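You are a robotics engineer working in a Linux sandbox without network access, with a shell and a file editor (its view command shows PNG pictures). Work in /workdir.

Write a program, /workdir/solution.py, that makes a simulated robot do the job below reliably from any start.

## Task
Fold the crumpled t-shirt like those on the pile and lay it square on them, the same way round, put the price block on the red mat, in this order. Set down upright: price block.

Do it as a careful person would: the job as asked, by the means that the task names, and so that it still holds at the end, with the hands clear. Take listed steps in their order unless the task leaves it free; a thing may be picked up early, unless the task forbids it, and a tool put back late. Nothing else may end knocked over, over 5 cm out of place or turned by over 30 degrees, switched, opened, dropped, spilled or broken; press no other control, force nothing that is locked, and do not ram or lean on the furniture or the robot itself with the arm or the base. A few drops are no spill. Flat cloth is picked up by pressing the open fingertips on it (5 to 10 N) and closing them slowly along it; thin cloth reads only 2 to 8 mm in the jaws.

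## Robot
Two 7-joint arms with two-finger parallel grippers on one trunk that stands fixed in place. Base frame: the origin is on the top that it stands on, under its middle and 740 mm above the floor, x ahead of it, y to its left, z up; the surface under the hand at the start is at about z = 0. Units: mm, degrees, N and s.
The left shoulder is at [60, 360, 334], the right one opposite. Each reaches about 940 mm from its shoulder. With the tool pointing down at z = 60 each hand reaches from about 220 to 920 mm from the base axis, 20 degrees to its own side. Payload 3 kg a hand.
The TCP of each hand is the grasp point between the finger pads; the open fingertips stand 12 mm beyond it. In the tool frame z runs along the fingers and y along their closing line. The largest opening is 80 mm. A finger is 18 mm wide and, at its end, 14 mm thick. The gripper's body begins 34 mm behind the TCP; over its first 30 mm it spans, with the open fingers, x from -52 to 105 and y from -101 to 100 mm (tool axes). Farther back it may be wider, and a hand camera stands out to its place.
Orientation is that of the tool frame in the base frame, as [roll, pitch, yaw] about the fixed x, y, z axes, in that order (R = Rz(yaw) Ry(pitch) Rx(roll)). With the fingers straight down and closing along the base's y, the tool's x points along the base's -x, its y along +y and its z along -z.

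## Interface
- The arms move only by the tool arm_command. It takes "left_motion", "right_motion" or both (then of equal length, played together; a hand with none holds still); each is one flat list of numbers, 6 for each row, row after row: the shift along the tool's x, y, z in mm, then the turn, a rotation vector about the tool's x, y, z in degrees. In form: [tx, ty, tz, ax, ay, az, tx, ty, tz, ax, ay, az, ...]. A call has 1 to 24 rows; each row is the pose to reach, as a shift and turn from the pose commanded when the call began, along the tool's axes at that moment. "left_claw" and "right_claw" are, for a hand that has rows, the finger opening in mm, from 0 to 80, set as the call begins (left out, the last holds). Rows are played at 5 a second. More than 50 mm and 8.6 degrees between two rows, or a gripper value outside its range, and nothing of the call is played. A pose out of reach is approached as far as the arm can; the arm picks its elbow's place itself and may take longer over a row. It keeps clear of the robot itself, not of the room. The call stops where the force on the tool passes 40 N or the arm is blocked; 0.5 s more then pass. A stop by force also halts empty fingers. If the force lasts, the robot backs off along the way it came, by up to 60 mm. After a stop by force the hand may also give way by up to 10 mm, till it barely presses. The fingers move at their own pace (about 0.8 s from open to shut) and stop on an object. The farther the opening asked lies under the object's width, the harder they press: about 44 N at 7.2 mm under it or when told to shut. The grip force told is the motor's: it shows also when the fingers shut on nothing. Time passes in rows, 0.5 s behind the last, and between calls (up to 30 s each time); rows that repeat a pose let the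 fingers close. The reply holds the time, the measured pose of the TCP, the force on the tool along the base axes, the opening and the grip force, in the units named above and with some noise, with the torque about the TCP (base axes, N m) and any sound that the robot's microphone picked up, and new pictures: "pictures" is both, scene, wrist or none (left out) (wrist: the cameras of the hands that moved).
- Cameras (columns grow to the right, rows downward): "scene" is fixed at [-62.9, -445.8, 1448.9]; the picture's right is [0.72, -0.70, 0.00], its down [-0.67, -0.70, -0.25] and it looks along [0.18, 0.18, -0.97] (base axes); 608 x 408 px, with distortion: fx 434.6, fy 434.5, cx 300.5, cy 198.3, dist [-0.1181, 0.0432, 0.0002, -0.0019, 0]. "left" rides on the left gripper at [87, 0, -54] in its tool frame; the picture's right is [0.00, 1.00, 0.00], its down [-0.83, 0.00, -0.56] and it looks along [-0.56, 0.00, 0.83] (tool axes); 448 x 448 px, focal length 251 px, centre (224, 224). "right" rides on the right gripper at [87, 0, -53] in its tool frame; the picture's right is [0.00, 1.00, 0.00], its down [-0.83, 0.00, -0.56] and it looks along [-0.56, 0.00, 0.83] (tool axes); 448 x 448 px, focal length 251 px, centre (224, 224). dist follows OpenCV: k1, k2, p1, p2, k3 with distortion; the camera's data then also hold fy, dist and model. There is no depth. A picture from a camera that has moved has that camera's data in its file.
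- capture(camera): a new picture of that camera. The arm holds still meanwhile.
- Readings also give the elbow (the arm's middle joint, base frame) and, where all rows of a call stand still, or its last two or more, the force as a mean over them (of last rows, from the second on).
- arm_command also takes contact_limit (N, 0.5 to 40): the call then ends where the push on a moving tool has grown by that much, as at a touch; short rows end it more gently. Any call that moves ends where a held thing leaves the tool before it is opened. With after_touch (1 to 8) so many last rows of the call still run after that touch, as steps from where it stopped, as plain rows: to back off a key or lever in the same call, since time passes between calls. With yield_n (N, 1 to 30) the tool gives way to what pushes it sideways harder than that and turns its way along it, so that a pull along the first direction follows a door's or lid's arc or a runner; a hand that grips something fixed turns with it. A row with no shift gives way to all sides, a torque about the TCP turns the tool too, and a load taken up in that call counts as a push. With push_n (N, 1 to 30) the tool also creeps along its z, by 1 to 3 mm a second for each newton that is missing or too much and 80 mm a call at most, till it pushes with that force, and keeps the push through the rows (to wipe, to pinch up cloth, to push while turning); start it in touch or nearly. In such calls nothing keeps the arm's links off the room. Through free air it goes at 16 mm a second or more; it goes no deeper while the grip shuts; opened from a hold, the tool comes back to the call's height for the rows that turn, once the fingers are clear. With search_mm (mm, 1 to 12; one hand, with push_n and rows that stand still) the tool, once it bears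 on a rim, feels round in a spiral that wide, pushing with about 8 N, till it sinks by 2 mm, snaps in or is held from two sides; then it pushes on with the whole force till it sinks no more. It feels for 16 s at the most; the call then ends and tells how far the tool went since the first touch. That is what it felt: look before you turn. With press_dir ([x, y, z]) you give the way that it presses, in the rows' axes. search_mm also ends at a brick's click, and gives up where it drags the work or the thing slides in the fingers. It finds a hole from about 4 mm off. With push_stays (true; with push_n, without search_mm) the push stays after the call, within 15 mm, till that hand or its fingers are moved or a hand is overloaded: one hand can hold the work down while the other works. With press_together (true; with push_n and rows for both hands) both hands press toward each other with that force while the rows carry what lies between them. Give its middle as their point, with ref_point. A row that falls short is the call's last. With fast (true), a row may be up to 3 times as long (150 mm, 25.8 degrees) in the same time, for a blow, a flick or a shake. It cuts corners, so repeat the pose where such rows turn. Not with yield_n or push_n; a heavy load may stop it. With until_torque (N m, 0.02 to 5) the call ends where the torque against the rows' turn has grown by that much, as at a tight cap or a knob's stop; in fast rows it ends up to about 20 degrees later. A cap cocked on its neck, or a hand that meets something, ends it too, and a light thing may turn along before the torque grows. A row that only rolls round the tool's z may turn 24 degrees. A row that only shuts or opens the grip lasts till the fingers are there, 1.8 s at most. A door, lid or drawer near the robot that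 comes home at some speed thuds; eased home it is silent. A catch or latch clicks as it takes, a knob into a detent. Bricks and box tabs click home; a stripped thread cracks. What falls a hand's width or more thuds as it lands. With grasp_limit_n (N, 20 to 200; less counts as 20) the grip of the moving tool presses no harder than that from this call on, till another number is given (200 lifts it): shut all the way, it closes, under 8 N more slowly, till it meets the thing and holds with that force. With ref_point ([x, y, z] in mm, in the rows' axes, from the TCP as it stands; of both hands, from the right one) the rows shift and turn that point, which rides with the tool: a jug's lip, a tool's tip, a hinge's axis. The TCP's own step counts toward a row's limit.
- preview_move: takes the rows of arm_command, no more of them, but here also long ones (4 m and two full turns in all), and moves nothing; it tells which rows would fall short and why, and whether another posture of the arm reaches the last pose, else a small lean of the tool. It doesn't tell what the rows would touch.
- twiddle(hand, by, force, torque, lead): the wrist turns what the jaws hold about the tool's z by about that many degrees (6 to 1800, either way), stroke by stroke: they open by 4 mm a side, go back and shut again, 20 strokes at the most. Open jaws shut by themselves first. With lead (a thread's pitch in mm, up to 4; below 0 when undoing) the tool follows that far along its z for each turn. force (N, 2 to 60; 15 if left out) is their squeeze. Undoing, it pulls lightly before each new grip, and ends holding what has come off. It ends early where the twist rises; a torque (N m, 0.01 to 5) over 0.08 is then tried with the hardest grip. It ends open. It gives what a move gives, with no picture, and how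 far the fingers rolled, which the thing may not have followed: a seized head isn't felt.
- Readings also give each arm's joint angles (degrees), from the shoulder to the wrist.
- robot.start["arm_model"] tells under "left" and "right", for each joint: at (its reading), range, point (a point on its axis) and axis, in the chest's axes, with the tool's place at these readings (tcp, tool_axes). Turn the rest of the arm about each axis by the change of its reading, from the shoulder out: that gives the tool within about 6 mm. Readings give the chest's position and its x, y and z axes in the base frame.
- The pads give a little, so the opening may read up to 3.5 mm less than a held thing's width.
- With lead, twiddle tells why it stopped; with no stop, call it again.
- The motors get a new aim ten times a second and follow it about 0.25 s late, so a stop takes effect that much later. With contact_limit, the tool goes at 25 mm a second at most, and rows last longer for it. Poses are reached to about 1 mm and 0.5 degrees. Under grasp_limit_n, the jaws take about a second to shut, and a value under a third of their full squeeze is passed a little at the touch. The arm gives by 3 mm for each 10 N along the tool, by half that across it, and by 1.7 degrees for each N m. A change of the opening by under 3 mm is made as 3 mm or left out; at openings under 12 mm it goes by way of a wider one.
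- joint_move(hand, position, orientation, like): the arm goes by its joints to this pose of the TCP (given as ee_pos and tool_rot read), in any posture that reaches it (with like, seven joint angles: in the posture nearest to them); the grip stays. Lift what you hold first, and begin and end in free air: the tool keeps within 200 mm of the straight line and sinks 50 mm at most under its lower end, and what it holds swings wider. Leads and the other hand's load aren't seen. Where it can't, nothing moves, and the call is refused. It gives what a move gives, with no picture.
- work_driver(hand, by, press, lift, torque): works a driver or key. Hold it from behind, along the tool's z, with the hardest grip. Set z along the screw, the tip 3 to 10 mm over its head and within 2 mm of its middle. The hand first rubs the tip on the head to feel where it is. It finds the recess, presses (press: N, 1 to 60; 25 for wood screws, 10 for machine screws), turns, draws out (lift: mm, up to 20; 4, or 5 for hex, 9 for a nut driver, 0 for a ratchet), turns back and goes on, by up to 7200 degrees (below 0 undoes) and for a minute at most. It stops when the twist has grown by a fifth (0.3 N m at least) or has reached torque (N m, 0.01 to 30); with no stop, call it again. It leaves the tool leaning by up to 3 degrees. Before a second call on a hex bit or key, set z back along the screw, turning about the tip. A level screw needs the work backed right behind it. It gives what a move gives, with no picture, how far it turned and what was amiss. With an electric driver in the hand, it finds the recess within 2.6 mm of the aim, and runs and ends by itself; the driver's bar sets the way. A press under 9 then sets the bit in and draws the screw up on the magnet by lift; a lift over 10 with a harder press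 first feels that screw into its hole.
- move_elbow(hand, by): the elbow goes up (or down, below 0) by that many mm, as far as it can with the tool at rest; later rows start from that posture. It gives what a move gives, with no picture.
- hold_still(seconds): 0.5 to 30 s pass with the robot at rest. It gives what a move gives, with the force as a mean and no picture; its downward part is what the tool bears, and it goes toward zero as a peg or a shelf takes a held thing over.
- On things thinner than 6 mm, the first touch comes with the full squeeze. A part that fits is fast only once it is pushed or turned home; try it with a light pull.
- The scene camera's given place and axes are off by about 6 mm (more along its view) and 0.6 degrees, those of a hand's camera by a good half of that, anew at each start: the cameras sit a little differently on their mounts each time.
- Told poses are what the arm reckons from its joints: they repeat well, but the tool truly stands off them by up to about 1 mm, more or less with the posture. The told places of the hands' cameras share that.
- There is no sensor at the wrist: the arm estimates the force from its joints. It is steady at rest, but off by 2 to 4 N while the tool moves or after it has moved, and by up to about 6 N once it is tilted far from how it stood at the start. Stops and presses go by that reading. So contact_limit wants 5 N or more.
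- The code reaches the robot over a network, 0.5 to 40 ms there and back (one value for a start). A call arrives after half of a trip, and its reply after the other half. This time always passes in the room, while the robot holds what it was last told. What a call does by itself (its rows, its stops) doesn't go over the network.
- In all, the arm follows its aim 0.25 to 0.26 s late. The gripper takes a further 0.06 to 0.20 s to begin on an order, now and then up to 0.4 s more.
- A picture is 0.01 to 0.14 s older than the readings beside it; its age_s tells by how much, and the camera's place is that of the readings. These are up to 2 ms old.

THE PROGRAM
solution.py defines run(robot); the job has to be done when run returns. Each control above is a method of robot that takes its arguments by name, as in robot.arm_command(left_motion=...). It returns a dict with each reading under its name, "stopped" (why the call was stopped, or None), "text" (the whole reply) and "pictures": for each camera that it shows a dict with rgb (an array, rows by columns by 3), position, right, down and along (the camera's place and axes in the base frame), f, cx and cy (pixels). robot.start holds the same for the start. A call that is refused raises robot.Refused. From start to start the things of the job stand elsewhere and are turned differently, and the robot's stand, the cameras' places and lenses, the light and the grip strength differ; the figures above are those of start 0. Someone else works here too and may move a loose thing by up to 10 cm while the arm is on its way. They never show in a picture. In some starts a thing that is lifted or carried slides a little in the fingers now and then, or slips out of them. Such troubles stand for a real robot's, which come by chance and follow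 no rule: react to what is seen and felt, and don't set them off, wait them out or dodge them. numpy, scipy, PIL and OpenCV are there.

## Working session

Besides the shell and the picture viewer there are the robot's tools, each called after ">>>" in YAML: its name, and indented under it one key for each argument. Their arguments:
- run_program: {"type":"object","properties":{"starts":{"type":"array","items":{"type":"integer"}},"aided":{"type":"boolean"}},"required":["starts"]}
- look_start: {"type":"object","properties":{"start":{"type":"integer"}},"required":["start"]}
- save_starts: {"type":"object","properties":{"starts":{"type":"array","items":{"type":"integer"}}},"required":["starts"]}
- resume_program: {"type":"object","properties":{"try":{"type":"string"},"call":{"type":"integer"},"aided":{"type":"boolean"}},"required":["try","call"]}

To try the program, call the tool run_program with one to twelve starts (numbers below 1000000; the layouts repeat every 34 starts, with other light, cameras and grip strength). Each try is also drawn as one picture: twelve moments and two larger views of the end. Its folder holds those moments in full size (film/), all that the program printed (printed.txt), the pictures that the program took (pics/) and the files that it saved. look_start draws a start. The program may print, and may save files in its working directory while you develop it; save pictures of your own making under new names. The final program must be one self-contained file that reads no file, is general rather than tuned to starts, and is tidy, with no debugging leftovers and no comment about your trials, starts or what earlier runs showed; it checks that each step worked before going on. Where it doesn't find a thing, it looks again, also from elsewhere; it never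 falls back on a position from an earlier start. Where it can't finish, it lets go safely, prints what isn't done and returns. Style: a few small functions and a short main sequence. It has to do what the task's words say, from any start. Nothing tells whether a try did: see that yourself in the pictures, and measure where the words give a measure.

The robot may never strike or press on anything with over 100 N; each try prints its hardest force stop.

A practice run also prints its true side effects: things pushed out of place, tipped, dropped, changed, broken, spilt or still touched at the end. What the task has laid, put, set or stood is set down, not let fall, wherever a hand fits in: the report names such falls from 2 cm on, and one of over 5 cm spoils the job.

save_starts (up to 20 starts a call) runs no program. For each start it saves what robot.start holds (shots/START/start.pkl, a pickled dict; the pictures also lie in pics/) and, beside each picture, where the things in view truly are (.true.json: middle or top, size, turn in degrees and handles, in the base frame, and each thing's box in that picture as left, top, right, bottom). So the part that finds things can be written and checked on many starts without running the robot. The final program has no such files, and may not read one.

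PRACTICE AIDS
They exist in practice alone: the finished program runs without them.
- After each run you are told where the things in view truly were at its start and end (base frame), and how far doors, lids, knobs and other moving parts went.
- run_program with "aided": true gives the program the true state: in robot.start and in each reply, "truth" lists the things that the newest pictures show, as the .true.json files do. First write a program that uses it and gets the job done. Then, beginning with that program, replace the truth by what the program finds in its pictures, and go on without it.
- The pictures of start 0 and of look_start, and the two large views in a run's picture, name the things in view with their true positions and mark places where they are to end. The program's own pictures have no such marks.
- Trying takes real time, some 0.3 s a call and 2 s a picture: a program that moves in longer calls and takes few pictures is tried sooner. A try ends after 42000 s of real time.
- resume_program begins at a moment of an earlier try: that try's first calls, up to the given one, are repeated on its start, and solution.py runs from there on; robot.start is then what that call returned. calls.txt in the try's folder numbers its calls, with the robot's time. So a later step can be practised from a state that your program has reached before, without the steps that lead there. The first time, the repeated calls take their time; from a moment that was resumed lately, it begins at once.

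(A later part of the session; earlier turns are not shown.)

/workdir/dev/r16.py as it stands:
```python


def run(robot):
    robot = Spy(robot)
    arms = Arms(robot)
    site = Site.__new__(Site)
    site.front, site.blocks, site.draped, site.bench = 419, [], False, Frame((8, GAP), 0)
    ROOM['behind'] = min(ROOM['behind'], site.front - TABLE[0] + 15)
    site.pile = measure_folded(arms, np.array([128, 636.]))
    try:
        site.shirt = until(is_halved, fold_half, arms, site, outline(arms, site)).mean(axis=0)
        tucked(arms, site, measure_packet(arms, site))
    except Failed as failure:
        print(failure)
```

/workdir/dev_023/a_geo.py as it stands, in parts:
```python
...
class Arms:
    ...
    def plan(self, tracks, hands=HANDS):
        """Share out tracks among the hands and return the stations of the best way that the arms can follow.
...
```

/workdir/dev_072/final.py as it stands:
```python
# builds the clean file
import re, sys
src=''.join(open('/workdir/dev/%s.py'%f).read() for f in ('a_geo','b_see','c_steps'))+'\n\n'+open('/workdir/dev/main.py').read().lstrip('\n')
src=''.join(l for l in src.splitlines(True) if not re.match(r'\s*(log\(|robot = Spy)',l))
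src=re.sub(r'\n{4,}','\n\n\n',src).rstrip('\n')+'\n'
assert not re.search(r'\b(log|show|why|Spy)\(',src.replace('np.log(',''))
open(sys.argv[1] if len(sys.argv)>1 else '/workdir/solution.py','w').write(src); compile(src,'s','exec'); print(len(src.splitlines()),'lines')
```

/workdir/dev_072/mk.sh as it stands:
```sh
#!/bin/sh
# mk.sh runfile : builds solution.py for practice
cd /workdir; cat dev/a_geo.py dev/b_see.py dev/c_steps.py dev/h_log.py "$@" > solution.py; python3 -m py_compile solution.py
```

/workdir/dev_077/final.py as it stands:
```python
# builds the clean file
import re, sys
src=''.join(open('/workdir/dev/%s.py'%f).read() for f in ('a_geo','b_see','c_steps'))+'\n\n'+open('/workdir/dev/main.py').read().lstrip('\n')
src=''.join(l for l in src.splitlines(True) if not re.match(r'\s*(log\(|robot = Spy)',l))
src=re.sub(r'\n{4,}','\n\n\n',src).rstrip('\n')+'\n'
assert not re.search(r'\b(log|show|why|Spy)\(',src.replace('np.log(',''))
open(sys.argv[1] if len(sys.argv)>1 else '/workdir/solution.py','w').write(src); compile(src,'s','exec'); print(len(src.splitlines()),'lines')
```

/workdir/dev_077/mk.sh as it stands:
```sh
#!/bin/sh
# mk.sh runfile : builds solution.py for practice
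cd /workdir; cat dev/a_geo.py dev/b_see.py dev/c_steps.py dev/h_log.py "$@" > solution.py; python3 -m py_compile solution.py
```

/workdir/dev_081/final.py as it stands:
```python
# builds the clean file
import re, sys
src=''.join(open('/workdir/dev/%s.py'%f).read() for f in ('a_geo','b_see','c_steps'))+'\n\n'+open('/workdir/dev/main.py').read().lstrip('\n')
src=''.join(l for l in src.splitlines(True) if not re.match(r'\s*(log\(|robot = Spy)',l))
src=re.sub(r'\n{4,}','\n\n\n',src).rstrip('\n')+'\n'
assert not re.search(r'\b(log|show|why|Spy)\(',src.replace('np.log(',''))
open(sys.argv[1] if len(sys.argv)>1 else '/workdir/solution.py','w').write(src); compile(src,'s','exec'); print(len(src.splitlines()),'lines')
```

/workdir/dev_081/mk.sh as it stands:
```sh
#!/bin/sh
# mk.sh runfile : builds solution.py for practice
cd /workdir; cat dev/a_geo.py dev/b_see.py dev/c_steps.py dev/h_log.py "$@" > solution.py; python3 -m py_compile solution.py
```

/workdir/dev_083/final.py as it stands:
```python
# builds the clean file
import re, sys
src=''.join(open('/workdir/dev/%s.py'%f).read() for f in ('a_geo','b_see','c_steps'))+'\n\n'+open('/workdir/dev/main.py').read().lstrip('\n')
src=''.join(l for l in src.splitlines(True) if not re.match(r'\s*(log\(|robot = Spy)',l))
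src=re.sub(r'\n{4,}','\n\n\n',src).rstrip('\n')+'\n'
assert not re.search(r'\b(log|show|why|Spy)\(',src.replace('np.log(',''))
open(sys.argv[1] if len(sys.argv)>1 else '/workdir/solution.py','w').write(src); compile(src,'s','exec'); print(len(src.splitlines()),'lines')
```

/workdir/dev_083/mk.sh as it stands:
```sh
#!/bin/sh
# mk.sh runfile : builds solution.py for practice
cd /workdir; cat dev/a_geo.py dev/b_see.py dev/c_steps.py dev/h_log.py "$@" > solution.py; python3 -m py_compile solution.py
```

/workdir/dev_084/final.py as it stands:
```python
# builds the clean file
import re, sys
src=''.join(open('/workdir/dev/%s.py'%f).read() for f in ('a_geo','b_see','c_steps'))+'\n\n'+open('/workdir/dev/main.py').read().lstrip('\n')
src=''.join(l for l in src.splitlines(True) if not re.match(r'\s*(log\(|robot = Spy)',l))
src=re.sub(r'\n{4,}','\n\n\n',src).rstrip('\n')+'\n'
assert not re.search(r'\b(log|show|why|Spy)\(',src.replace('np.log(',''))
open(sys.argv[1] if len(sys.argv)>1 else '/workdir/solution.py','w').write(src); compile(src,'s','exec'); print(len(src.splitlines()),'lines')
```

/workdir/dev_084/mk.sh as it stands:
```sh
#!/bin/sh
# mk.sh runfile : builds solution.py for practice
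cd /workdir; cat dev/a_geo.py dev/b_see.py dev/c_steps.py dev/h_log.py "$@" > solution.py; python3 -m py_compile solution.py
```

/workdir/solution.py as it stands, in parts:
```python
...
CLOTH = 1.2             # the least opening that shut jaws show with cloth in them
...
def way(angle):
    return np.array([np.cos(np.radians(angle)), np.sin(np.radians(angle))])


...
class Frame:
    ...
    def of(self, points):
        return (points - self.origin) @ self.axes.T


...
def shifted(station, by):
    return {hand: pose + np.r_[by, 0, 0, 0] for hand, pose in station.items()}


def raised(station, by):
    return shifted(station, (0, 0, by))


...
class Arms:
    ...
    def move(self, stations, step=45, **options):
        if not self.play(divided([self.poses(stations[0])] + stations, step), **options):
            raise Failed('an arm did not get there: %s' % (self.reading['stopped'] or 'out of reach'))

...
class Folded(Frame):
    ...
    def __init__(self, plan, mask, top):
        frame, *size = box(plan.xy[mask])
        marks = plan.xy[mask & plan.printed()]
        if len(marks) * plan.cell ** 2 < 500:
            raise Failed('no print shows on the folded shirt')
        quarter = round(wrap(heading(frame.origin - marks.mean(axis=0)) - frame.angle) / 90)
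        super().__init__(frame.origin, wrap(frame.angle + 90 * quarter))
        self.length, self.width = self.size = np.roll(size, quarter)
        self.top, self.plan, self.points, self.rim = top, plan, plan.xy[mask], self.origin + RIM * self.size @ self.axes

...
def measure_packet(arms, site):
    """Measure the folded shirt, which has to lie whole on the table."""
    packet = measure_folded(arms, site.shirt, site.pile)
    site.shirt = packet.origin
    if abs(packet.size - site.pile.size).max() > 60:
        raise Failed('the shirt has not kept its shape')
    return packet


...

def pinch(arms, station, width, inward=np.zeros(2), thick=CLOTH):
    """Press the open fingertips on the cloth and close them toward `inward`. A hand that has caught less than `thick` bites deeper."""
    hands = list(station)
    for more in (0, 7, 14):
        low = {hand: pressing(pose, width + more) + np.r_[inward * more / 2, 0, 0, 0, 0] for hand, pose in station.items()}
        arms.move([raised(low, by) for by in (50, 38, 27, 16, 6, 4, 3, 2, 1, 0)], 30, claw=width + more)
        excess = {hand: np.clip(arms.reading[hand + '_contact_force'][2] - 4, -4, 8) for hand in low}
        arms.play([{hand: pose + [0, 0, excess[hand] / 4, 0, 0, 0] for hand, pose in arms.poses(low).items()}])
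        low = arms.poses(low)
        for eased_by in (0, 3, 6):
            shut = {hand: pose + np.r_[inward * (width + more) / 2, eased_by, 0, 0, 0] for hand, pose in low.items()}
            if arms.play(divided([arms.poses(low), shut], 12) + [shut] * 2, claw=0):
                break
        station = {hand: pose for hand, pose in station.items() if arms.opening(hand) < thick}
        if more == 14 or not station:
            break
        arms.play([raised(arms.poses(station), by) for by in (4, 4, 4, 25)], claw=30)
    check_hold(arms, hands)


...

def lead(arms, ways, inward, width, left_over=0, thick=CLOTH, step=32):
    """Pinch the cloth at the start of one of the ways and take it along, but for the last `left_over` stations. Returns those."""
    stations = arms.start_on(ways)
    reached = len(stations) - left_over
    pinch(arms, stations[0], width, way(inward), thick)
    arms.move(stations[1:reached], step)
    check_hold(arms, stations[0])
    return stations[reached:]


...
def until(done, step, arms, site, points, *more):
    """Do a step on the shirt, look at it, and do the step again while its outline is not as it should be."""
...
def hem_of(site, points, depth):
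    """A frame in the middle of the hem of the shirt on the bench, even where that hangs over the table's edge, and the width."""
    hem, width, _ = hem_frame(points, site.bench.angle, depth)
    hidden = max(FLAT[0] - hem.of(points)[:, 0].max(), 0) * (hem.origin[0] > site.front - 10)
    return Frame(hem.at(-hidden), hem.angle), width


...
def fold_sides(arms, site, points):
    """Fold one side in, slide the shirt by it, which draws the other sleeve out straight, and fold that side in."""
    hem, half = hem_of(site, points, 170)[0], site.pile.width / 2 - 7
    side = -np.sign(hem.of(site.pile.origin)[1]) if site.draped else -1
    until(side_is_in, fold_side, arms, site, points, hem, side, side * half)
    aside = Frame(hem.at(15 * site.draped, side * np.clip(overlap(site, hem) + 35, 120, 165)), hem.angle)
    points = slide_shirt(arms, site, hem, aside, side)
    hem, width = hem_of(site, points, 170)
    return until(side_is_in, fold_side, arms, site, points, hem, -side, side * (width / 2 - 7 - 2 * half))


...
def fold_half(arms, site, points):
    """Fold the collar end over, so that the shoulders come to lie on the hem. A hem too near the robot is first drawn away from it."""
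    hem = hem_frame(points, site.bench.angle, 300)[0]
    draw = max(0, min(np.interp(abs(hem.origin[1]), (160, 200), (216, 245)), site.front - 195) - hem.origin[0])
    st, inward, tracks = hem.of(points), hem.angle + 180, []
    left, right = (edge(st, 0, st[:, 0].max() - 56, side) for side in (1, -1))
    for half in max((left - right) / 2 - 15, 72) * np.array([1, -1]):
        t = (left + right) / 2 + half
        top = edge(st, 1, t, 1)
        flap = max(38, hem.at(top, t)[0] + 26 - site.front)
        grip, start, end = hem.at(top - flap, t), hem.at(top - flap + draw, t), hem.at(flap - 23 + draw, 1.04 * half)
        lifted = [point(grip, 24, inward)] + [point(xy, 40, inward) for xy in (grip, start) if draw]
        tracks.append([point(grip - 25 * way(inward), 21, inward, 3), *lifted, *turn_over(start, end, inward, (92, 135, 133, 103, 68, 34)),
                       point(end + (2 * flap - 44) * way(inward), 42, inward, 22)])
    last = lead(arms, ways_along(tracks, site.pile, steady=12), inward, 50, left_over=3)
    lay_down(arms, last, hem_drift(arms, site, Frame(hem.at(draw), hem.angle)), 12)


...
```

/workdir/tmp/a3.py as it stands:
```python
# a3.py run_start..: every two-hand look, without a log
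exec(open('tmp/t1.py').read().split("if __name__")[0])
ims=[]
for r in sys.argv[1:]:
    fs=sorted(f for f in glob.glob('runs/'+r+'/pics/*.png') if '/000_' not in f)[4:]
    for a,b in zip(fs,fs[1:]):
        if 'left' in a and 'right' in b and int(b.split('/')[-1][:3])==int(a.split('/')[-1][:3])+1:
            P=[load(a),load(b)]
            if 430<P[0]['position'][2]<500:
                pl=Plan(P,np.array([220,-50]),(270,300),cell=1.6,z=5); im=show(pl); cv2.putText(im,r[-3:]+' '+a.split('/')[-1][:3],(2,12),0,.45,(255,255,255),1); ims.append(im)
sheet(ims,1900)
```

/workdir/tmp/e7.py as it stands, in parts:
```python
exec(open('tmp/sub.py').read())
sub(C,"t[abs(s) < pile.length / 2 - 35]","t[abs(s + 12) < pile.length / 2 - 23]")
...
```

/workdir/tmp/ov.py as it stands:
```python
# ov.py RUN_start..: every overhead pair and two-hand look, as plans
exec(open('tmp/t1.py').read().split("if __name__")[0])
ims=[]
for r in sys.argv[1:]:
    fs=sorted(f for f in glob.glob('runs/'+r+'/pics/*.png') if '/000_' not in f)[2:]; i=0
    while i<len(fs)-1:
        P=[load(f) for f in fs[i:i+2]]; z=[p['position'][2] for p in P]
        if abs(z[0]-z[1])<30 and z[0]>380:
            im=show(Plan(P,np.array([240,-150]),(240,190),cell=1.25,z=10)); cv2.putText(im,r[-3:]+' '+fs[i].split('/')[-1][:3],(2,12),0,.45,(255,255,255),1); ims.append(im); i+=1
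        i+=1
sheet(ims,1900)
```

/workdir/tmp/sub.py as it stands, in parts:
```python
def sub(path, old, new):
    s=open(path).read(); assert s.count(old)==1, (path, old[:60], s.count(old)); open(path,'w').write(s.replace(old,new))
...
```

```bash
cd /workdir && python3 - <<'E'
exec(open('tmp/sub.py').read())
sub(C,'''    hem, half = hem_of(site, points, 170)[0], site.pile.width / 2 - 7
    side = -np.sign(hem.of(site.pile.origin)[1]) if site.draped else -1
    until(side_is_in, fold_side, arms, site, points, hem, side, side * half)
''','''    hem = hem_of(site, points, 170)[0]
    side = -np.sign(hem.of(site.pile.origin)[1]) if site.draped else -1
    until(side_is_in, fold_side, arms, site, points, hem, side, side * (site.pile.width / 2 - 16))
''')
sub(C,"side * (width / 2 - 7 - 2 * half))","side * (width / 2 - site.pile.width + 13))")
sub(C,'''        if len(marks) * plan.cell ** 2 < 500:
''','''        self.print_area = len(marks) * plan.cell ** 2
        if self.print_area < 500:
''')
sub(C,'''which has to lie whole on the table."""''','''which has to lie whole on the table, with its print showing."""''')
sub(C,"if abs(packet.size - site.pile.size).max() > 60:","if abs(packet.size - site.pile.size).max() > 60 or packet.print_area < 0.66 * site.pile.print_area:")
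E
python3 dev/final.py && python3 tmp/chk.py; diff solution.py tmp/final_084.py; cp solution.py tmp/final_093.py
```

```text
1262 lines
long open_out 28
long tow 30
unused def run
1263 lines; over 130: 24 over 140: []
577,578c577
<         self.print_area = len(marks) * plan.cell ** 2
<         if self.print_area < 500:
---
>         if len(marks) * plan.cell ** 2 < 500:
616c615
<     """Measure the folded shirt, which has to lie whole on the table, with its print showing."""
---
>     """Measure the folded shirt, which has to lie whole on the table."""
619c618
<     if abs(packet.size - site.pile.size).max() > 60 or packet.print_area < 0.66 * site.pile.print_area:
---
>     if abs(packet.size - site.pile.size).max() > 60:
936c935
<     hem = hem_of(site, points, 170)[0]
---
>     hem, half = hem_of(site, points, 170)[0], site.pile.width / 2 - 7
938c937
<     until(side_is_in, fold_side, arms, site, points, hem, side, side * (site.pile.width / 2 - 16))
---
>     until(side_is_in, fold_side, arms, site, points, hem, side, side * half)
942c941
<     return until(side_is_in, fold_side, arms, site, points, hem, -side, side * (width / 2 - site.pile.width + 13))
---
>     return until(side_is_in, fold_side, arms, site, points, hem, -side, side * (width / 2 - 7 - 2 * half))
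```

>>> run_program:
  starts: [1044,1045,1046,1047,1048,1049,1050,1051,1052,1053]

```text
start 1044: the program ran to its end; ended at 414 s after 224 calls; force stops 0; side effects: none; picture: runs/093_start1044/film.png
truly, at the start (base frame, mm): yellow t-shirt middle [170.0, 127.0, 28.0], its own corners (two of the hem, then the upper outer ends) [[235.0, 119.0, 2.0], [195.0, 201.0, 2.0], [160.0, 223.0, 1.0], [226.0, 52.0, 1.0]], the middle of its top edge [69.0, 133.0, 2.0], 21% lying open; price block middle [386.0, 724.0, 17.0], turned 60.0 degrees; red mat top [375.0, 575.0, 3.0], turned 90.0 degrees; folded yellow t-shirt middle [148.0, 555.0, 31.0], turned 88.0 degrees
truly, at the end (base frame, mm): yellow t-shirt middle [148.0, 571.0, 52.0], its own corners (two of the hem, then the upper outer ends) [[60.0, 572.0, 51.0], [63.0, 644.0, 50.0], [120.0, 608.0, 49.0], [148.0, 590.0, 59.0]], the middle of its top edge [41.0, 544.0, 46.0], 29% lying open; price block middle [375.0, 574.0, 20.0], turned 90.0 degrees; red mat top [375.0, 575.0, 3.0], turned 90.0 degrees
Done.

start 1045: the program ran to its end; ended at 427 s after 237 calls; force stops 0; side effects: none; picture: runs/093_start1045/film.png
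truly, at the start (base frame, mm): yellow t-shirt middle [299.0, -268.0, 28.0], its own corners (two of the hem, then the upper outer ends) [[362.0, -285.0, 2.0], [333.0, -198.0, 2.0], [302.0, -171.0, 1.0], [344.0, -350.0, 1.0]], the middle of its top edge [199.0, -248.0, 2.0], 20% lying open; price block middle [368.0, 365.0, 17.0], turned -135.0 degrees; red mat top [425.0, 225.0, 3.0], turned 90.0 degrees; folded yellow t-shirt middle [210.0, 140.0, 31.0], turned 102.0 degrees; folded yellow t-shirt middle [200.0, 128.0, 10.0], turned 99.0 degrees
truly, at the end (base frame, mm): yellow t-shirt middle [223.0, 137.0, 56.0], its own corners (two of the hem, then the upper outer ends) [[130.0, 107.0, 52.0], [134.0, 159.0, 50.0], [242.0, 136.0, 47.0], [243.0, 89.0, 56.0]], the middle of its top edge [117.0, 136.0, 44.0], 26% lying open; price block middle [425.0, 226.0, 20.0], turned -135.0 degrees; red mat top [425.0, 225.0, 3.0], turned 90.0 degrees
Done.

start 1046: the program ran to its end; ended at 318 s after 182 calls; force stops 0; side effects: none; picture: runs/093_start1046/film.png
truly, at the start (base frame, mm): yellow t-shirt middle [209.0, -124.0, 28.0], its own corners (two of the hem, then the upper outer ends) [[144.0, -123.0, 2.0], [195.0, -199.0, 2.0], [231.0, -218.0, 1.0], [145.0, -56.0, 1.0]], the middle of its top edge [311.0, -117.0, 2.0], 20% lying open; price block middle [78.0, -752.0, 17.0], turned -153.0 degrees; red mat top [25.0, -575.0, 3.0], turned -90.0 degrees; folded yellow t-shirt middle [242.0, -518.0, 31.0], turned -87.0 degrees; folded yellow t-shirt middle [253.0, -512.0, 10.0], turned -89.0 degrees
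truly, at the end (base frame, mm): yellow t-shirt middle [246.0, -523.0, 54.0], its own corners (two of the hem, then the upper outer ends) [[331.0, -500.0, 56.0], [332.0, -555.0, 50.0], [249.0, -518.0, 47.0], [249.0, -442.0, 52.0]], the middle of its top edge [356.0, -527.0, 42.0], 27% lying open; price block middle [27.0, -591.0, 20.0], turned -105.0 degrees; red mat top [25.0, -575.0, 3.0], turned -90.0 degrees
Done.

start 1047: the program ran to its end; ended at 315 s after 174 calls; force stops 0; side effects: none; picture: runs/093_start1047/film.png
truly, at the start (base frame, mm): yellow t-shirt middle [168.0, 60.0, 28.0], its own corners (two of the hem, then the upper outer ends) [[224.0, 27.0, 2.0], [218.0, 119.0, 2.0], [195.0, 152.0, 1.0], [190.0, -31.0, 1.0]], the middle of its top edge [76.0, 104.0, 2.0], 21% lying open; price block middle [345.0, 818.0, 17.0], turned -127.0 degrees; red mat top [325.0, 575.0, 3.0], turned 90.0 degrees; folded yellow t-shirt middle [127.0, 640.0, 31.0], turned 101.0 degrees; folded yellow t-shirt middle [116.0, 628.0, 10.0], turned 99.0 degrees
truly, at the end (base frame, mm): yellow t-shirt middle [380.0, -162.0, 8.0], its own corners (two of the hem, then the upper outer ends) [[306.0, -199.0, 12.0], [297.0, -118.0, 12.0], [449.0, -71.0, -13.0], [407.0, -217.0, 14.0]], the middle of its top edge [260.0, -149.0, 14.0], 27% lying open; price block middle [345.0, 818.0, 17.0], turned -127.0 degrees; red mat top [325.0, 575.0, 3.0], turned 90.0 degrees
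Stopped, because the shirt has not kept its shape. Not done: lay it square on the pile; put the price block on the red mat.

start 1048: the program ran to its end; ended at 414 s after 223 calls; force stops 0; side effects: none; picture: runs/093_start1048/film.png
truly, at the start (base frame, mm): yellow t-shirt middle [185.0, 102.0, 28.0], its own corners (two of the hem, then the upper outer ends) [[250.0, 96.0, 2.0], [205.0, 176.0, 2.0], [171.0, 197.0, 1.0], [243.0, 29.0, 1.0]], the middle of its top edge [83.0, 104.0, 2.0], 20% lying open; price block middle [407.0, 815.0, 17.0], turned 102.0 degrees; red mat top [375.0, 575.0, 3.0], turned 90.0 degrees; folded yellow t-shirt middle [170.0, 565.0, 31.0], turned 66.0 degrees; folded yellow t-shirt middle [161.0, 560.0, 10.0], turned 64.0 degrees
truly, at the end (base frame, mm): yellow t-shirt middle [173.0, 559.0, 53.0], its own corners (two of the hem, then the upper outer ends) [[84.0, 572.0, 51.0], [106.0, 628.0, 50.0], [173.0, 560.0, 46.0], [142.0, 553.0, 48.0]], the middle of its top edge [69.0, 588.0, 43.0], 28% lying open; price block middle [377.0, 575.0, 20.0], turned 90.0 degrees; red mat top [375.0, 575.0, 3.0], turned 90.0 degrees
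Done.

start 1049: the program ran to its end; ended at 344 s after 199 calls; force stops 0; side effects: none; picture: runs/093_start1049/film.png
truly, at the start (base frame, mm): yellow t-shirt middle [221.0, -32.0, 28.0], its own corners (two of the hem, then the upper outer ends) [[156.0, -32.0, 2.0], [208.0, -108.0, 2.0], [245.0, -126.0, 1.0], [156.0, 35.0, 1.0]], the middle of its top edge [323.0, -23.0, 2.0], 21% lying open; price block middle [65.0, -742.0, 17.0], turned 76.0 degrees; red mat top [25.0, -575.0, 3.0], turned -90.0 degrees; folded yellow t-shirt middle [283.0, -537.0, 31.0], turned -69.0 degrees; folded yellow t-shirt middle [291.0, -528.0, 10.0], turned -72.0 degrees
truly, at the end (base frame, mm): yellow t-shirt middle [265.0, -535.0, 54.0], its own corners (two of the hem, then the upper outer ends) [[336.0, -496.0, 51.0], [350.0, -532.0, 50.0], [279.0, -528.0, 56.0], [226.0, -442.0, 43.0]], the middle of its top edge [374.0, -493.0, 43.0], 29% lying open; price block middle [25.0, -576.0, 20.0], turned 90.0 degrees; red mat top [25.0, -575.0, 3.0], turned -90.0 degrees
Done.

start 1050: the program ran to its end; ended at 328 s after 183 calls; force stops 0; side effects: none; picture: runs/093_start1050/film.png
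truly, at the start (base frame, mm): yellow t-shirt middle [211.0, -80.0, 28.0], its own corners (two of the hem, then the upper outer ends) [[154.0, -47.0, 2.0], [162.0, -139.0, 2.0], [185.0, -172.0, 1.0], [188.0, 11.0, 1.0]], the middle of its top edge [303.0, -123.0, 2.0], 20% lying open; price block middle [139.0, -735.0, 17.0], turned 119.0 degrees; red mat top [25.0, -575.0, 3.0], turned -90.0 degrees
truly, at the end (base frame, mm): yellow t-shirt middle [265.0, -551.0, 55.0], its own corners (two of the hem, then the upper outer ends) [[353.0, -500.0, 51.0], [354.0, -561.0, 52.0], [272.0, -578.0, 52.0], [244.0, -518.0, 61.0]], the middle of its top edge [371.0, -536.0, 44.0], 27% lying open; price block middle [25.0, -575.0, 20.0], turned 75.0 degrees; red mat top [25.0, -575.0, 3.0], turned -90.0 degrees
Done.

start 1051: the program ran to its end; ended at 451 s after 249 calls; force stops 0; side effects: none; picture: runs/093_start1051/film.png
truly, at the start (base frame, mm): yellow t-shirt middle [182.0, 112.0, 28.0], its own corners (two of the hem, then the upper outer ends) [[242.0, 85.0, 2.0], [226.0, 176.0, 2.0], [199.0, 207.0, 1.0], [215.0, 24.0, 1.0]], the middle of its top edge [86.0, 145.0, 2.0], 20% lying open; price block middle [352.0, 732.0, 17.0], turned -16.0 degrees; red mat top [375.0, 575.0, 3.0], turned 90.0 degrees
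truly, at the end (base frame, mm): yellow t-shirt middle [64.0, 595.0, 54.0], its own corners (two of the hem, then the upper outer ends) [[-32.0, 546.0, 57.0], [-39.0, 629.0, 50.0], [40.0, 622.0, 47.0], [97.0, 548.0, 57.0]], the middle of its top edge [-20.0, 531.0, 60.0], 28% lying open; price block middle [375.0, 573.0, 20.0], turned -90.0 degrees; red mat top [375.0, 575.0, 3.0], turned 90.0 degrees
Done.

start 1052: the program ran to its end; ended at 357 s after 195 calls; force stops 0; side effects: none; picture: runs/093_start1052/film.png
truly, at the start (base frame, mm): yellow t-shirt middle [263.0, 155.0, 28.0], its own corners (two of the hem, then the upper outer ends) [[328.0, 156.0, 2.0], [276.0, 231.0, 2.0], [239.0, 249.0, 1.0], [328.0, 89.0, 1.0]], the middle of its top edge [161.0, 146.0, 2.0], 20% lying open; price block middle [401.0, 729.0, 17.0], turned 59.0 degrees; red mat top [375.0, 575.0, 3.0], turned 90.0 degrees; folded yellow t-shirt middle [186.0, 603.0, 31.0], turned 112.0 degrees; folded yellow t-shirt middle [178.0, 595.0, 10.0], turned 110.0 degrees
truly, at the end (base frame, mm): yellow t-shirt middle [197.0, 598.0, 55.0], its own corners (two of the hem, then the upper outer ends) [[124.0, 547.0, 51.0], [106.0, 619.0, 51.0], [189.0, 610.0, 46.0], [222.0, 583.0, 59.0]], the middle of its top edge [98.0, 558.0, 43.0], 27% lying open; price block middle [374.0, 574.0, 20.0], turned 90.0 degrees; red mat top [375.0, 575.0, 3.0], turned 90.0 degrees
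Done.

start 1053: the program ran to its end; ended at 328 s after 181 calls; force stops 0; side effects: none; picture: runs/093_start1053/film.png
truly, at the start (base frame, mm): yellow t-shirt middle [303.0, 66.0, 28.0], its own corners (two of the hem, then the upper outer ends) [[358.0, 30.0, 2.0], [357.0, 122.0, 2.0], [336.0, 157.0, 1.0], [320.0, -26.0, 1.0]], the middle of its top edge [214.0, 116.0, 2.0], 20% lying open; price block middle [331.0, 747.0, 17.0], turned 28.0 degrees; red mat top [425.0, 525.0, 3.0], turned 90.0 degrees; folded yellow t-shirt middle [204.0, 548.0, 31.0], turned 111.0 degrees; folded yellow t-shirt middle [196.0, 540.0, 10.0], turned 109.0 degrees
truly, at the end (base frame, mm): yellow t-shirt middle [225.0, 559.0, 55.0], its own corners (two of the hem, then the upper outer ends) [[153.0, 493.0, 51.0], [137.0, 550.0, 50.0], [246.0, 546.0, 49.0], [230.0, 568.0, 58.0]], the middle of its top edge [125.0, 514.0, 43.0], 26% lying open; price block middle [426.0, 525.0, 20.0], turned 45.0 degrees; red mat top [425.0, 525.0, 3.0], turned 90.0 degrees
Done.
```

```bash
cd /workdir && (timeout 400 python3 tmp/peep.py 093 & timeout 400 python3 tmp/end.py 093; wait) 2>&1 | sort; cp tmp/v.jpg tmp/end093.jpg
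```

```text
093_start1044 pile [224. 184.] packet [237. 201.] stack [229. 199.] sticks out [[2, 3], [1, 2]]
093_start1044 whole 229x198 edges [ 15 -12  -2  -8] Done.
093_start1045 pile [226. 188.] packet [218. 184.] stack [217. 189.] sticks out [[1, 1], [3, 2]]
093_start1045 whole 216x188 edges [ 10  -3 -13  -7] Done.
093_start1046 pile [223. 185.] packet [219. 189.] stack [234. 197.] sticks out [[2, 1], [1, 2]]
093_start1046 whole 234x196 edges [ 17 -12   5  -7] Done.
093_start1048 pile [225. 184.] packet [228. 191.] stack [226. 194.] sticks out [[1, 2], [2, 1]]
093_start1048 whole 225x194 edges [ 7  2 -5  9] Done.
093_start1049 pile [223. 185.] packet [229. 190.] stack [229. 197.] sticks out [[9, 1], [10, 1]]
093_start1049 whole 228x196 edges [-1  4 -9  7] Done.
093_start1050 pile [223. 185.] packet [215. 186.] stack [218. 191.] sticks out [[2, 3], [1, 2]]
093_start1050 whole 217x190 edges [ 7  7 -8  8] Done.
093_start1051 pile [225. 185.] packet [221. 184.] stack [223. 206.] sticks out [[2, 2], [2, 2]]
093_start1051 whole 222x206 edges [ 16 -10  -5   4] Done.
093_start1052 pile [223. 185.] packet [217. 195.] stack [215. 198.] sticks out [[2, 2], [2, 2]]
093_start1052 whole 215x197 edges [ 13   2 -10  12] Done.
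093_start1053 pile [225. 185.] packet [223. 185.] stack [233. 186.] sticks out [[1, 4], [2, 1]]
093_start1053 whole 233x185 edges [ -5   0 -20   1] Done.
runs/093_start1047 -- Failed('it is not where it was seen before')
```

View /workdir/tmp/end093.jpg

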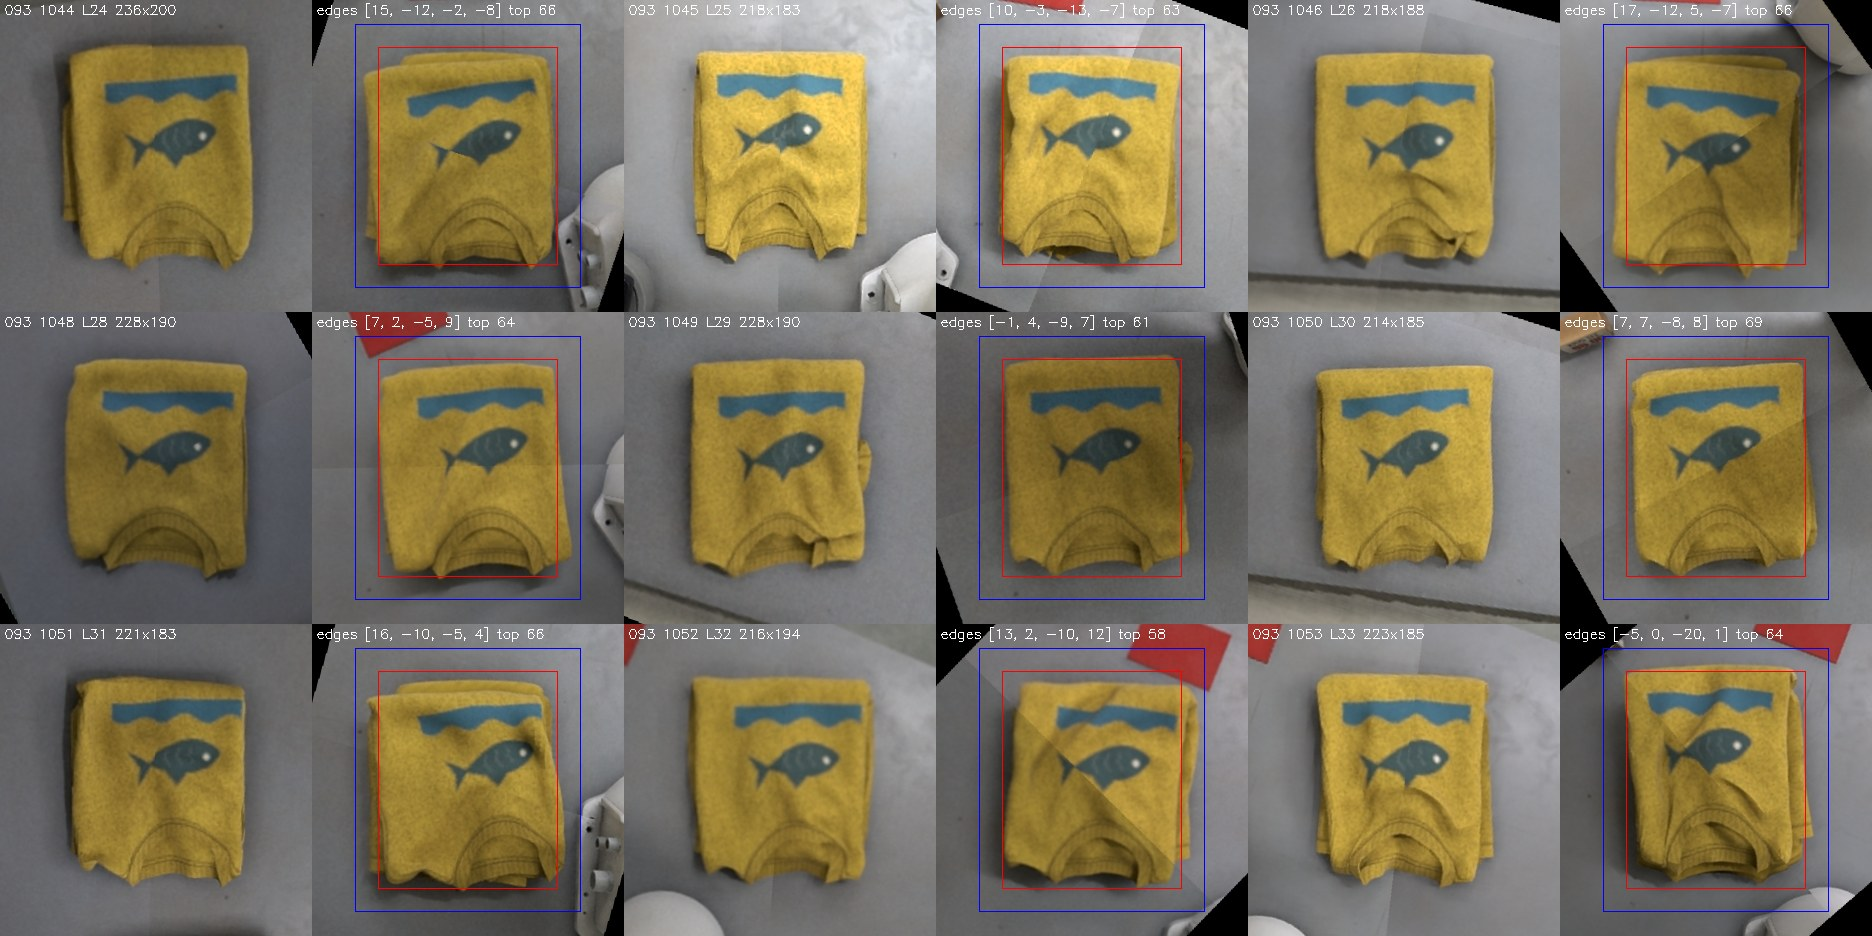

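```bash
cd /workdir && timeout 300 python3 tmp/prn.py 093; python3 tmp/a3.py 093_start1051 093_start1044 093_start1047
```

```text
1044 L24 pile 2192 t-1 ratio 1.02..1.26 t [15]
1045 L25 pile 2192 t-2 ratio 1.04..1.13 t [-1]
1046 L26 pile 2432 t-1 ratio 1.27..1.27 t [6]
1047 L27 pile 2080 t-2 ratio 0.56..0.61 t [11]
1048 L28 pile 2224 t-1 ratio 1.03..2.24 t [10]
1049 L29 pile 2264 t-2 ratio 1.11..1.33 t [0]
1050 L30 pile 2036 t-1 ratio 1.24..1.24 t [0]
1051 L31 pile 2224 t-1 ratio 1.18..1.67 t [19]
1052 L32 pile 1812 t-1 ratio 1.14..1.42 t [18]
1053 L33 pile 1888 t-3 ratio 1.21..1.28 t [4]
```

View /workdir/tmp/v.jpg

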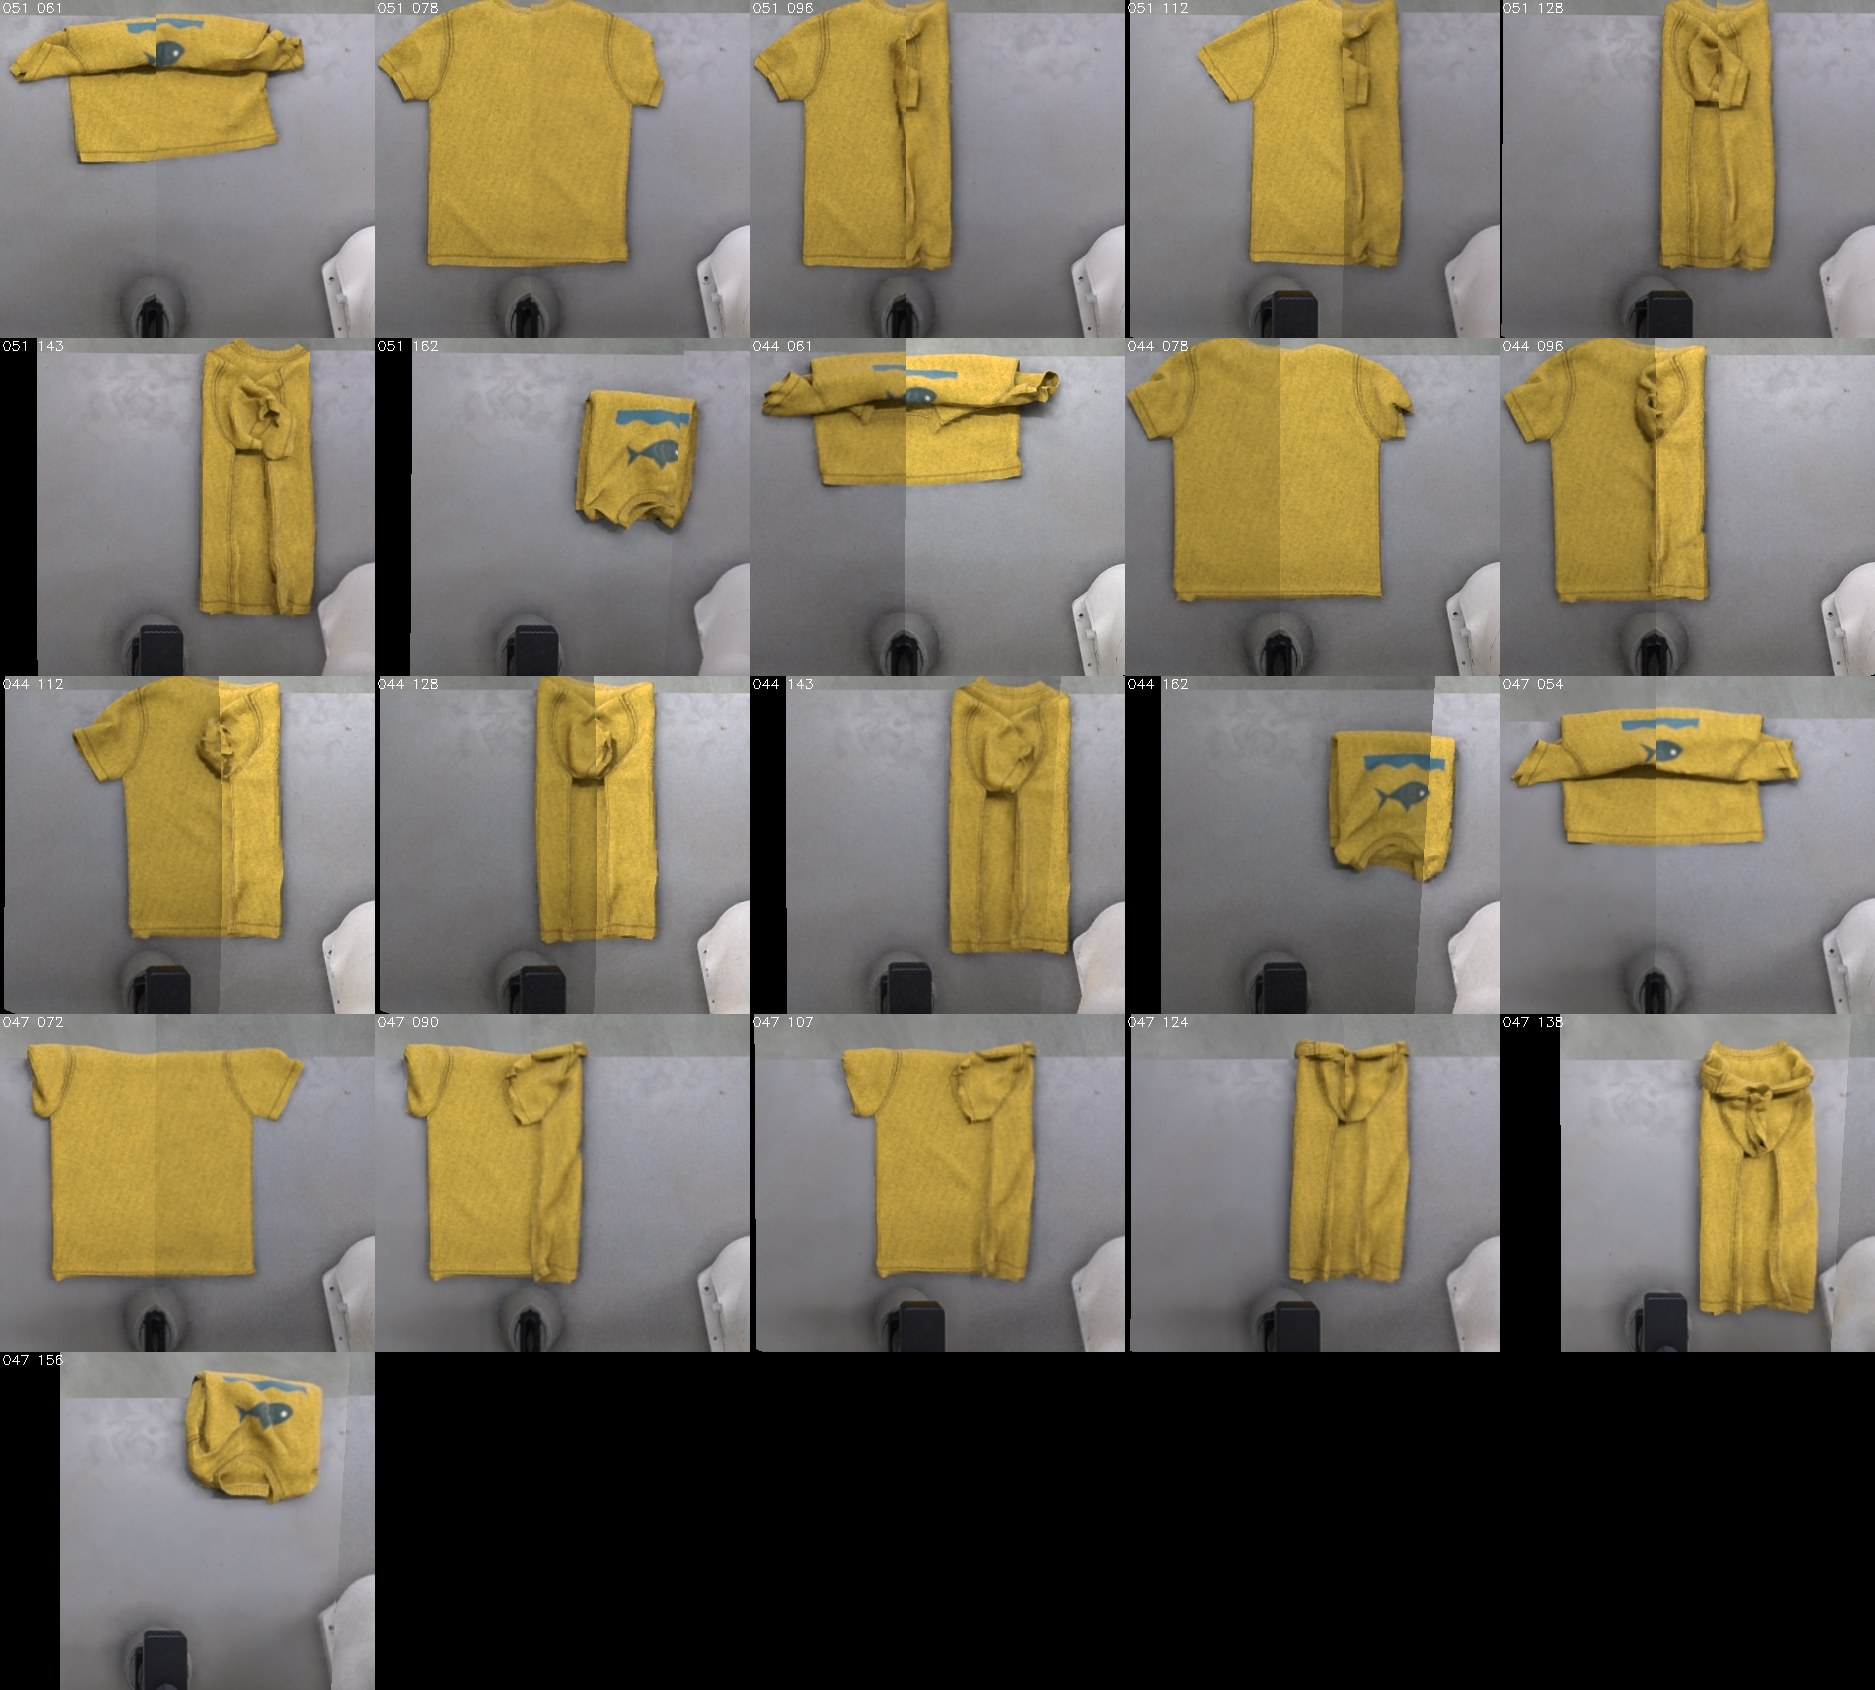

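```bash
cd /workdir && python3 - <<'E'
exec(open('tmp/sub.py').read())
sub(C,"side * (site.pile.width / 2 - 16))","side * (site.pile.width / 2 - 11))")
sub(C,"site.pile.width + 13))","site.pile.width + 11))")
E
python3 dev/final.py; cp solution.py tmp/final_094.py; cp -r dev dev_094
python3 - <<'E'
exec(open('tmp/sub.py').read())
sub(C,'''def pinch(arms, station, width, inward=np.zeros(2), thick=CLOTH):
    """Press the open fingertips on the cloth and close them toward `inward`. A hand that has caught less than `thick` bites deeper."""
''','''def pinch(arms, station, width, inward=np.zeros(2), thick=CLOTH, rake=0):
    """Press the open fingertips on the cloth and close them toward `inward`. A hand that has caught less than `thick` bites deeper.

    On their way down they skim outward over the cloth by `rake`, which unrolls an edge that lies turned back.
    """
''')
sub(C,"arms.move([raised(low, by) for by in (50, 38, 27, 16, 6, 4, 3, 2, 1, 0)], 30, claw=width + more)",
"skim = [shifted(low, np.r_[inward * part, 9]) for part in range(rake, 0, -10)]\n        arms.move([shifted(low, np.r_[inward * rake, by]) for by in (50, 38, 27, 16)] + skim\n                  + [raised(low, by) for by in (6, 4, 3, 2, 1, 0)], 30, claw=width + more)")
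sub(C,"def lead(arms, ways, inward, width, left_over=0, thick=CLOTH, step=32):","def lead(arms, ways, inward, width, left_over=0, step=32, **grip):")
sub(C,"pinch(arms, stations[0], width, way(inward), thick)","pinch(arms, stations[0], width, way(inward), **grip)")
sub(C,"inward, 50, left_over=3)","inward, 50, left_over=3, rake=55 * (site.front < 445))")
E
sh dev/mk.sh dev/r16.py; awk '$4=="capture"{ if(p==$1-1) printf "%s ",$1; p=$1 } END{print ""}' runs/093_start1047/calls.txt
```

```text
1262 lines
5 9 45 59 73 86 100 112 121 128 
```

>>> resume_program:
  try: "083_start367"
  call: 112

```text
start 367: the program ran to its end; ended at 285 s after 43 calls; force stops 0; side effects: none; picture: runs/094_start367/film.png
truly, at the start (base frame, mm): yellow t-shirt middle [168.0, 60.0, 28.0], its own corners (two of the hem, then the upper outer ends) [[224.0, 27.0, 2.0], [218.0, 119.0, 2.0], [195.0, 152.0, 1.0], [190.0, -31.0, 1.0]], the middle of its top edge [76.0, 104.0, 2.0], 21% lying open; price block middle [345.0, 818.0, 17.0], turned -127.0 degrees; red mat top [325.0, 575.0, 3.0], turned 90.0 degrees
truly, at the end (base frame, mm): yellow t-shirt middle [326.0, -163.0, 12.0], its own corners (two of the hem, then the upper outer ends) [[264.0, -194.0, 12.0], [261.0, -145.0, 9.0], [297.0, -60.0, 1.0], [304.0, -205.0, 10.0]], the middle of its top edge [207.0, -153.0, 2.0], 30% lying open; red mat top [325.0, 575.0, 3.0], turned 90.0 degrees
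```

>>> resume_program:
  try: "081_start503"
  call: 112

```text
start 503: the program ran to its end; ended at 262 s after 33 calls; force stops 0; side effects: none; picture: runs/095_start503/film.png
truly, at the start (base frame, mm): yellow t-shirt middle [168.0, 60.0, 28.0], its own corners (two of the hem, then the upper outer ends) [[224.0, 27.0, 2.0], [218.0, 119.0, 2.0], [195.0, 152.0, 1.0], [190.0, -31.0, 1.0]], the middle of its top edge [76.0, 104.0, 2.0], 21% lying open; price block middle [345.0, 818.0, 17.0], turned -127.0 degrees; red mat top [325.0, 575.0, 3.0], turned 90.0 degrees; folded yellow t-shirt middle [127.0, 640.0, 31.0], turned 101.0 degrees; folded yellow t-shirt middle [116.0, 628.0, 10.0], turned 99.0 degrees
truly, at the end (base frame, mm): yellow t-shirt middle [316.0, -159.0, 16.0], its own corners (two of the hem, then the upper outer ends) [[257.0, -174.0, 9.0], [270.0, -107.0, 11.0], [261.0, -84.0, 5.0], [288.0, -144.0, 18.0]], the middle of its top edge [279.0, -138.0, 33.0], 25% lying open; price block middle [345.0, 818.0, 17.0], turned -127.0 degrees
```

```bash
cd /workdir && for r in 094_start367 095_start503; do echo == $r; grep -E "^(strip|drift|folded|peep|FAILED|NOT|REBITE)" runs/$r/log.txt; grep -E "^1[5-9] arm" runs/$r/log.txt | cut -c1-150; done; python3 tmp/ov.py 094_start367 095_start503
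```

```text
== 094_start367
folded [128. 635.] -169.0 224x185 top 38
strip [   8. -164.] 0.5 439.0 421 38 79 w 194
strip [   8. -164.] 0.5 439.0 411 38 -85 w 194
drift 51 3 w 197
folded [ 317. -152.] 176.1 237x216 top 21
peep 1 42 1
peep -1 18 20
folded [ 316. -161.] 176.1 239x198 top 21
15 arm 18  t=238.8 real=38  l(416 -82 17) F4 o49.9 j35,11,124,9 r(407 -246 17) F2 o49.6 j19,6,153,-39
16 arm 1  t=239.5 real=41  l(415 -82 17) F4 o49.9 j35,11,124,9 r(407 -246 16) F1 o49.6 j19,6,153,-39
17 arm 5  t=241.5 real=57  l(390 -82 18) F4 o4.3 j34,11,127,9 r(382 -246 18) F6 o7.8 j17,4,156,-42
18 arm 21  t=246.2 real=99  l(325 -78 102) F-1 o4.3 j16,9,140,7 r(324 -247 101) F-3 o6.8 j-7,20,167,-4
== 095_start503
folded [133. 639.] -168.7 225x184 top 39
strip [   2. -163.] -2.0 434.0 421 38 76 w 179
strip [   2. -163.] -2.0 434.0 418 38 -73 w 179
drift 55 23 w 194
folded [ 308. -159.] 170.3 220x184 top 27
peep 1 30 1
peep -1 -54 1
15 arm 18  t=236.9 real=70  l(412 -101 17) F2 o49.9 j37,12,122,10 r(404 -250 16) F1 o49.9 j19,4,154,-33
16 arm 1  t=237.6 real=79  l(413 -101 16) F2 o49.9 j37,12,122,10 r(404 -250 16) F2 o49.9 j19,4,154,-33
17 arm 5  t=239.1 real=100  l(387 -100 17) F2 o5.9 j35,13,126,11 r(379 -248 16) F5 o6.6 j17,2,158,-36
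18 arm 21  t=244.0 real=196  l(328 -97 102) F-1 o5.1 j18,11,137,11 r(321 -251 101) F-1 o5.9 j-7,18,168,-1
```

View /workdir/tmp/v.jpg

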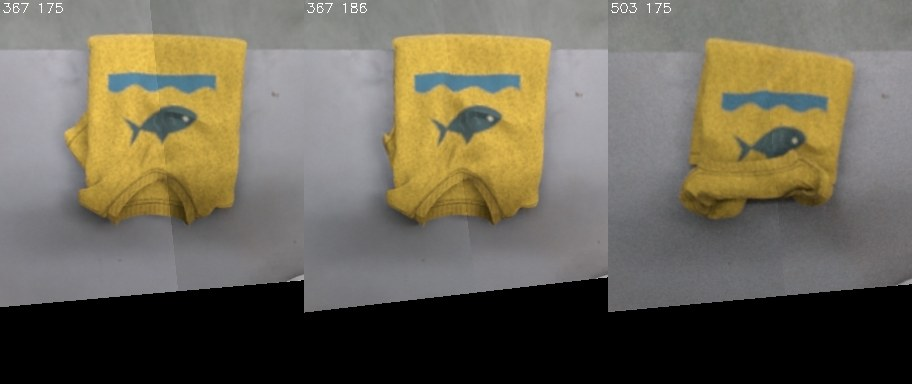

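```bash
cd /workdir && python3 - <<'E'
exec(open('tmp/sub.py').read())
sub(C,"rake=55 *","rake=30 *")
E
sh dev/mk.sh dev/r16.py
```

```text
(no output)
```

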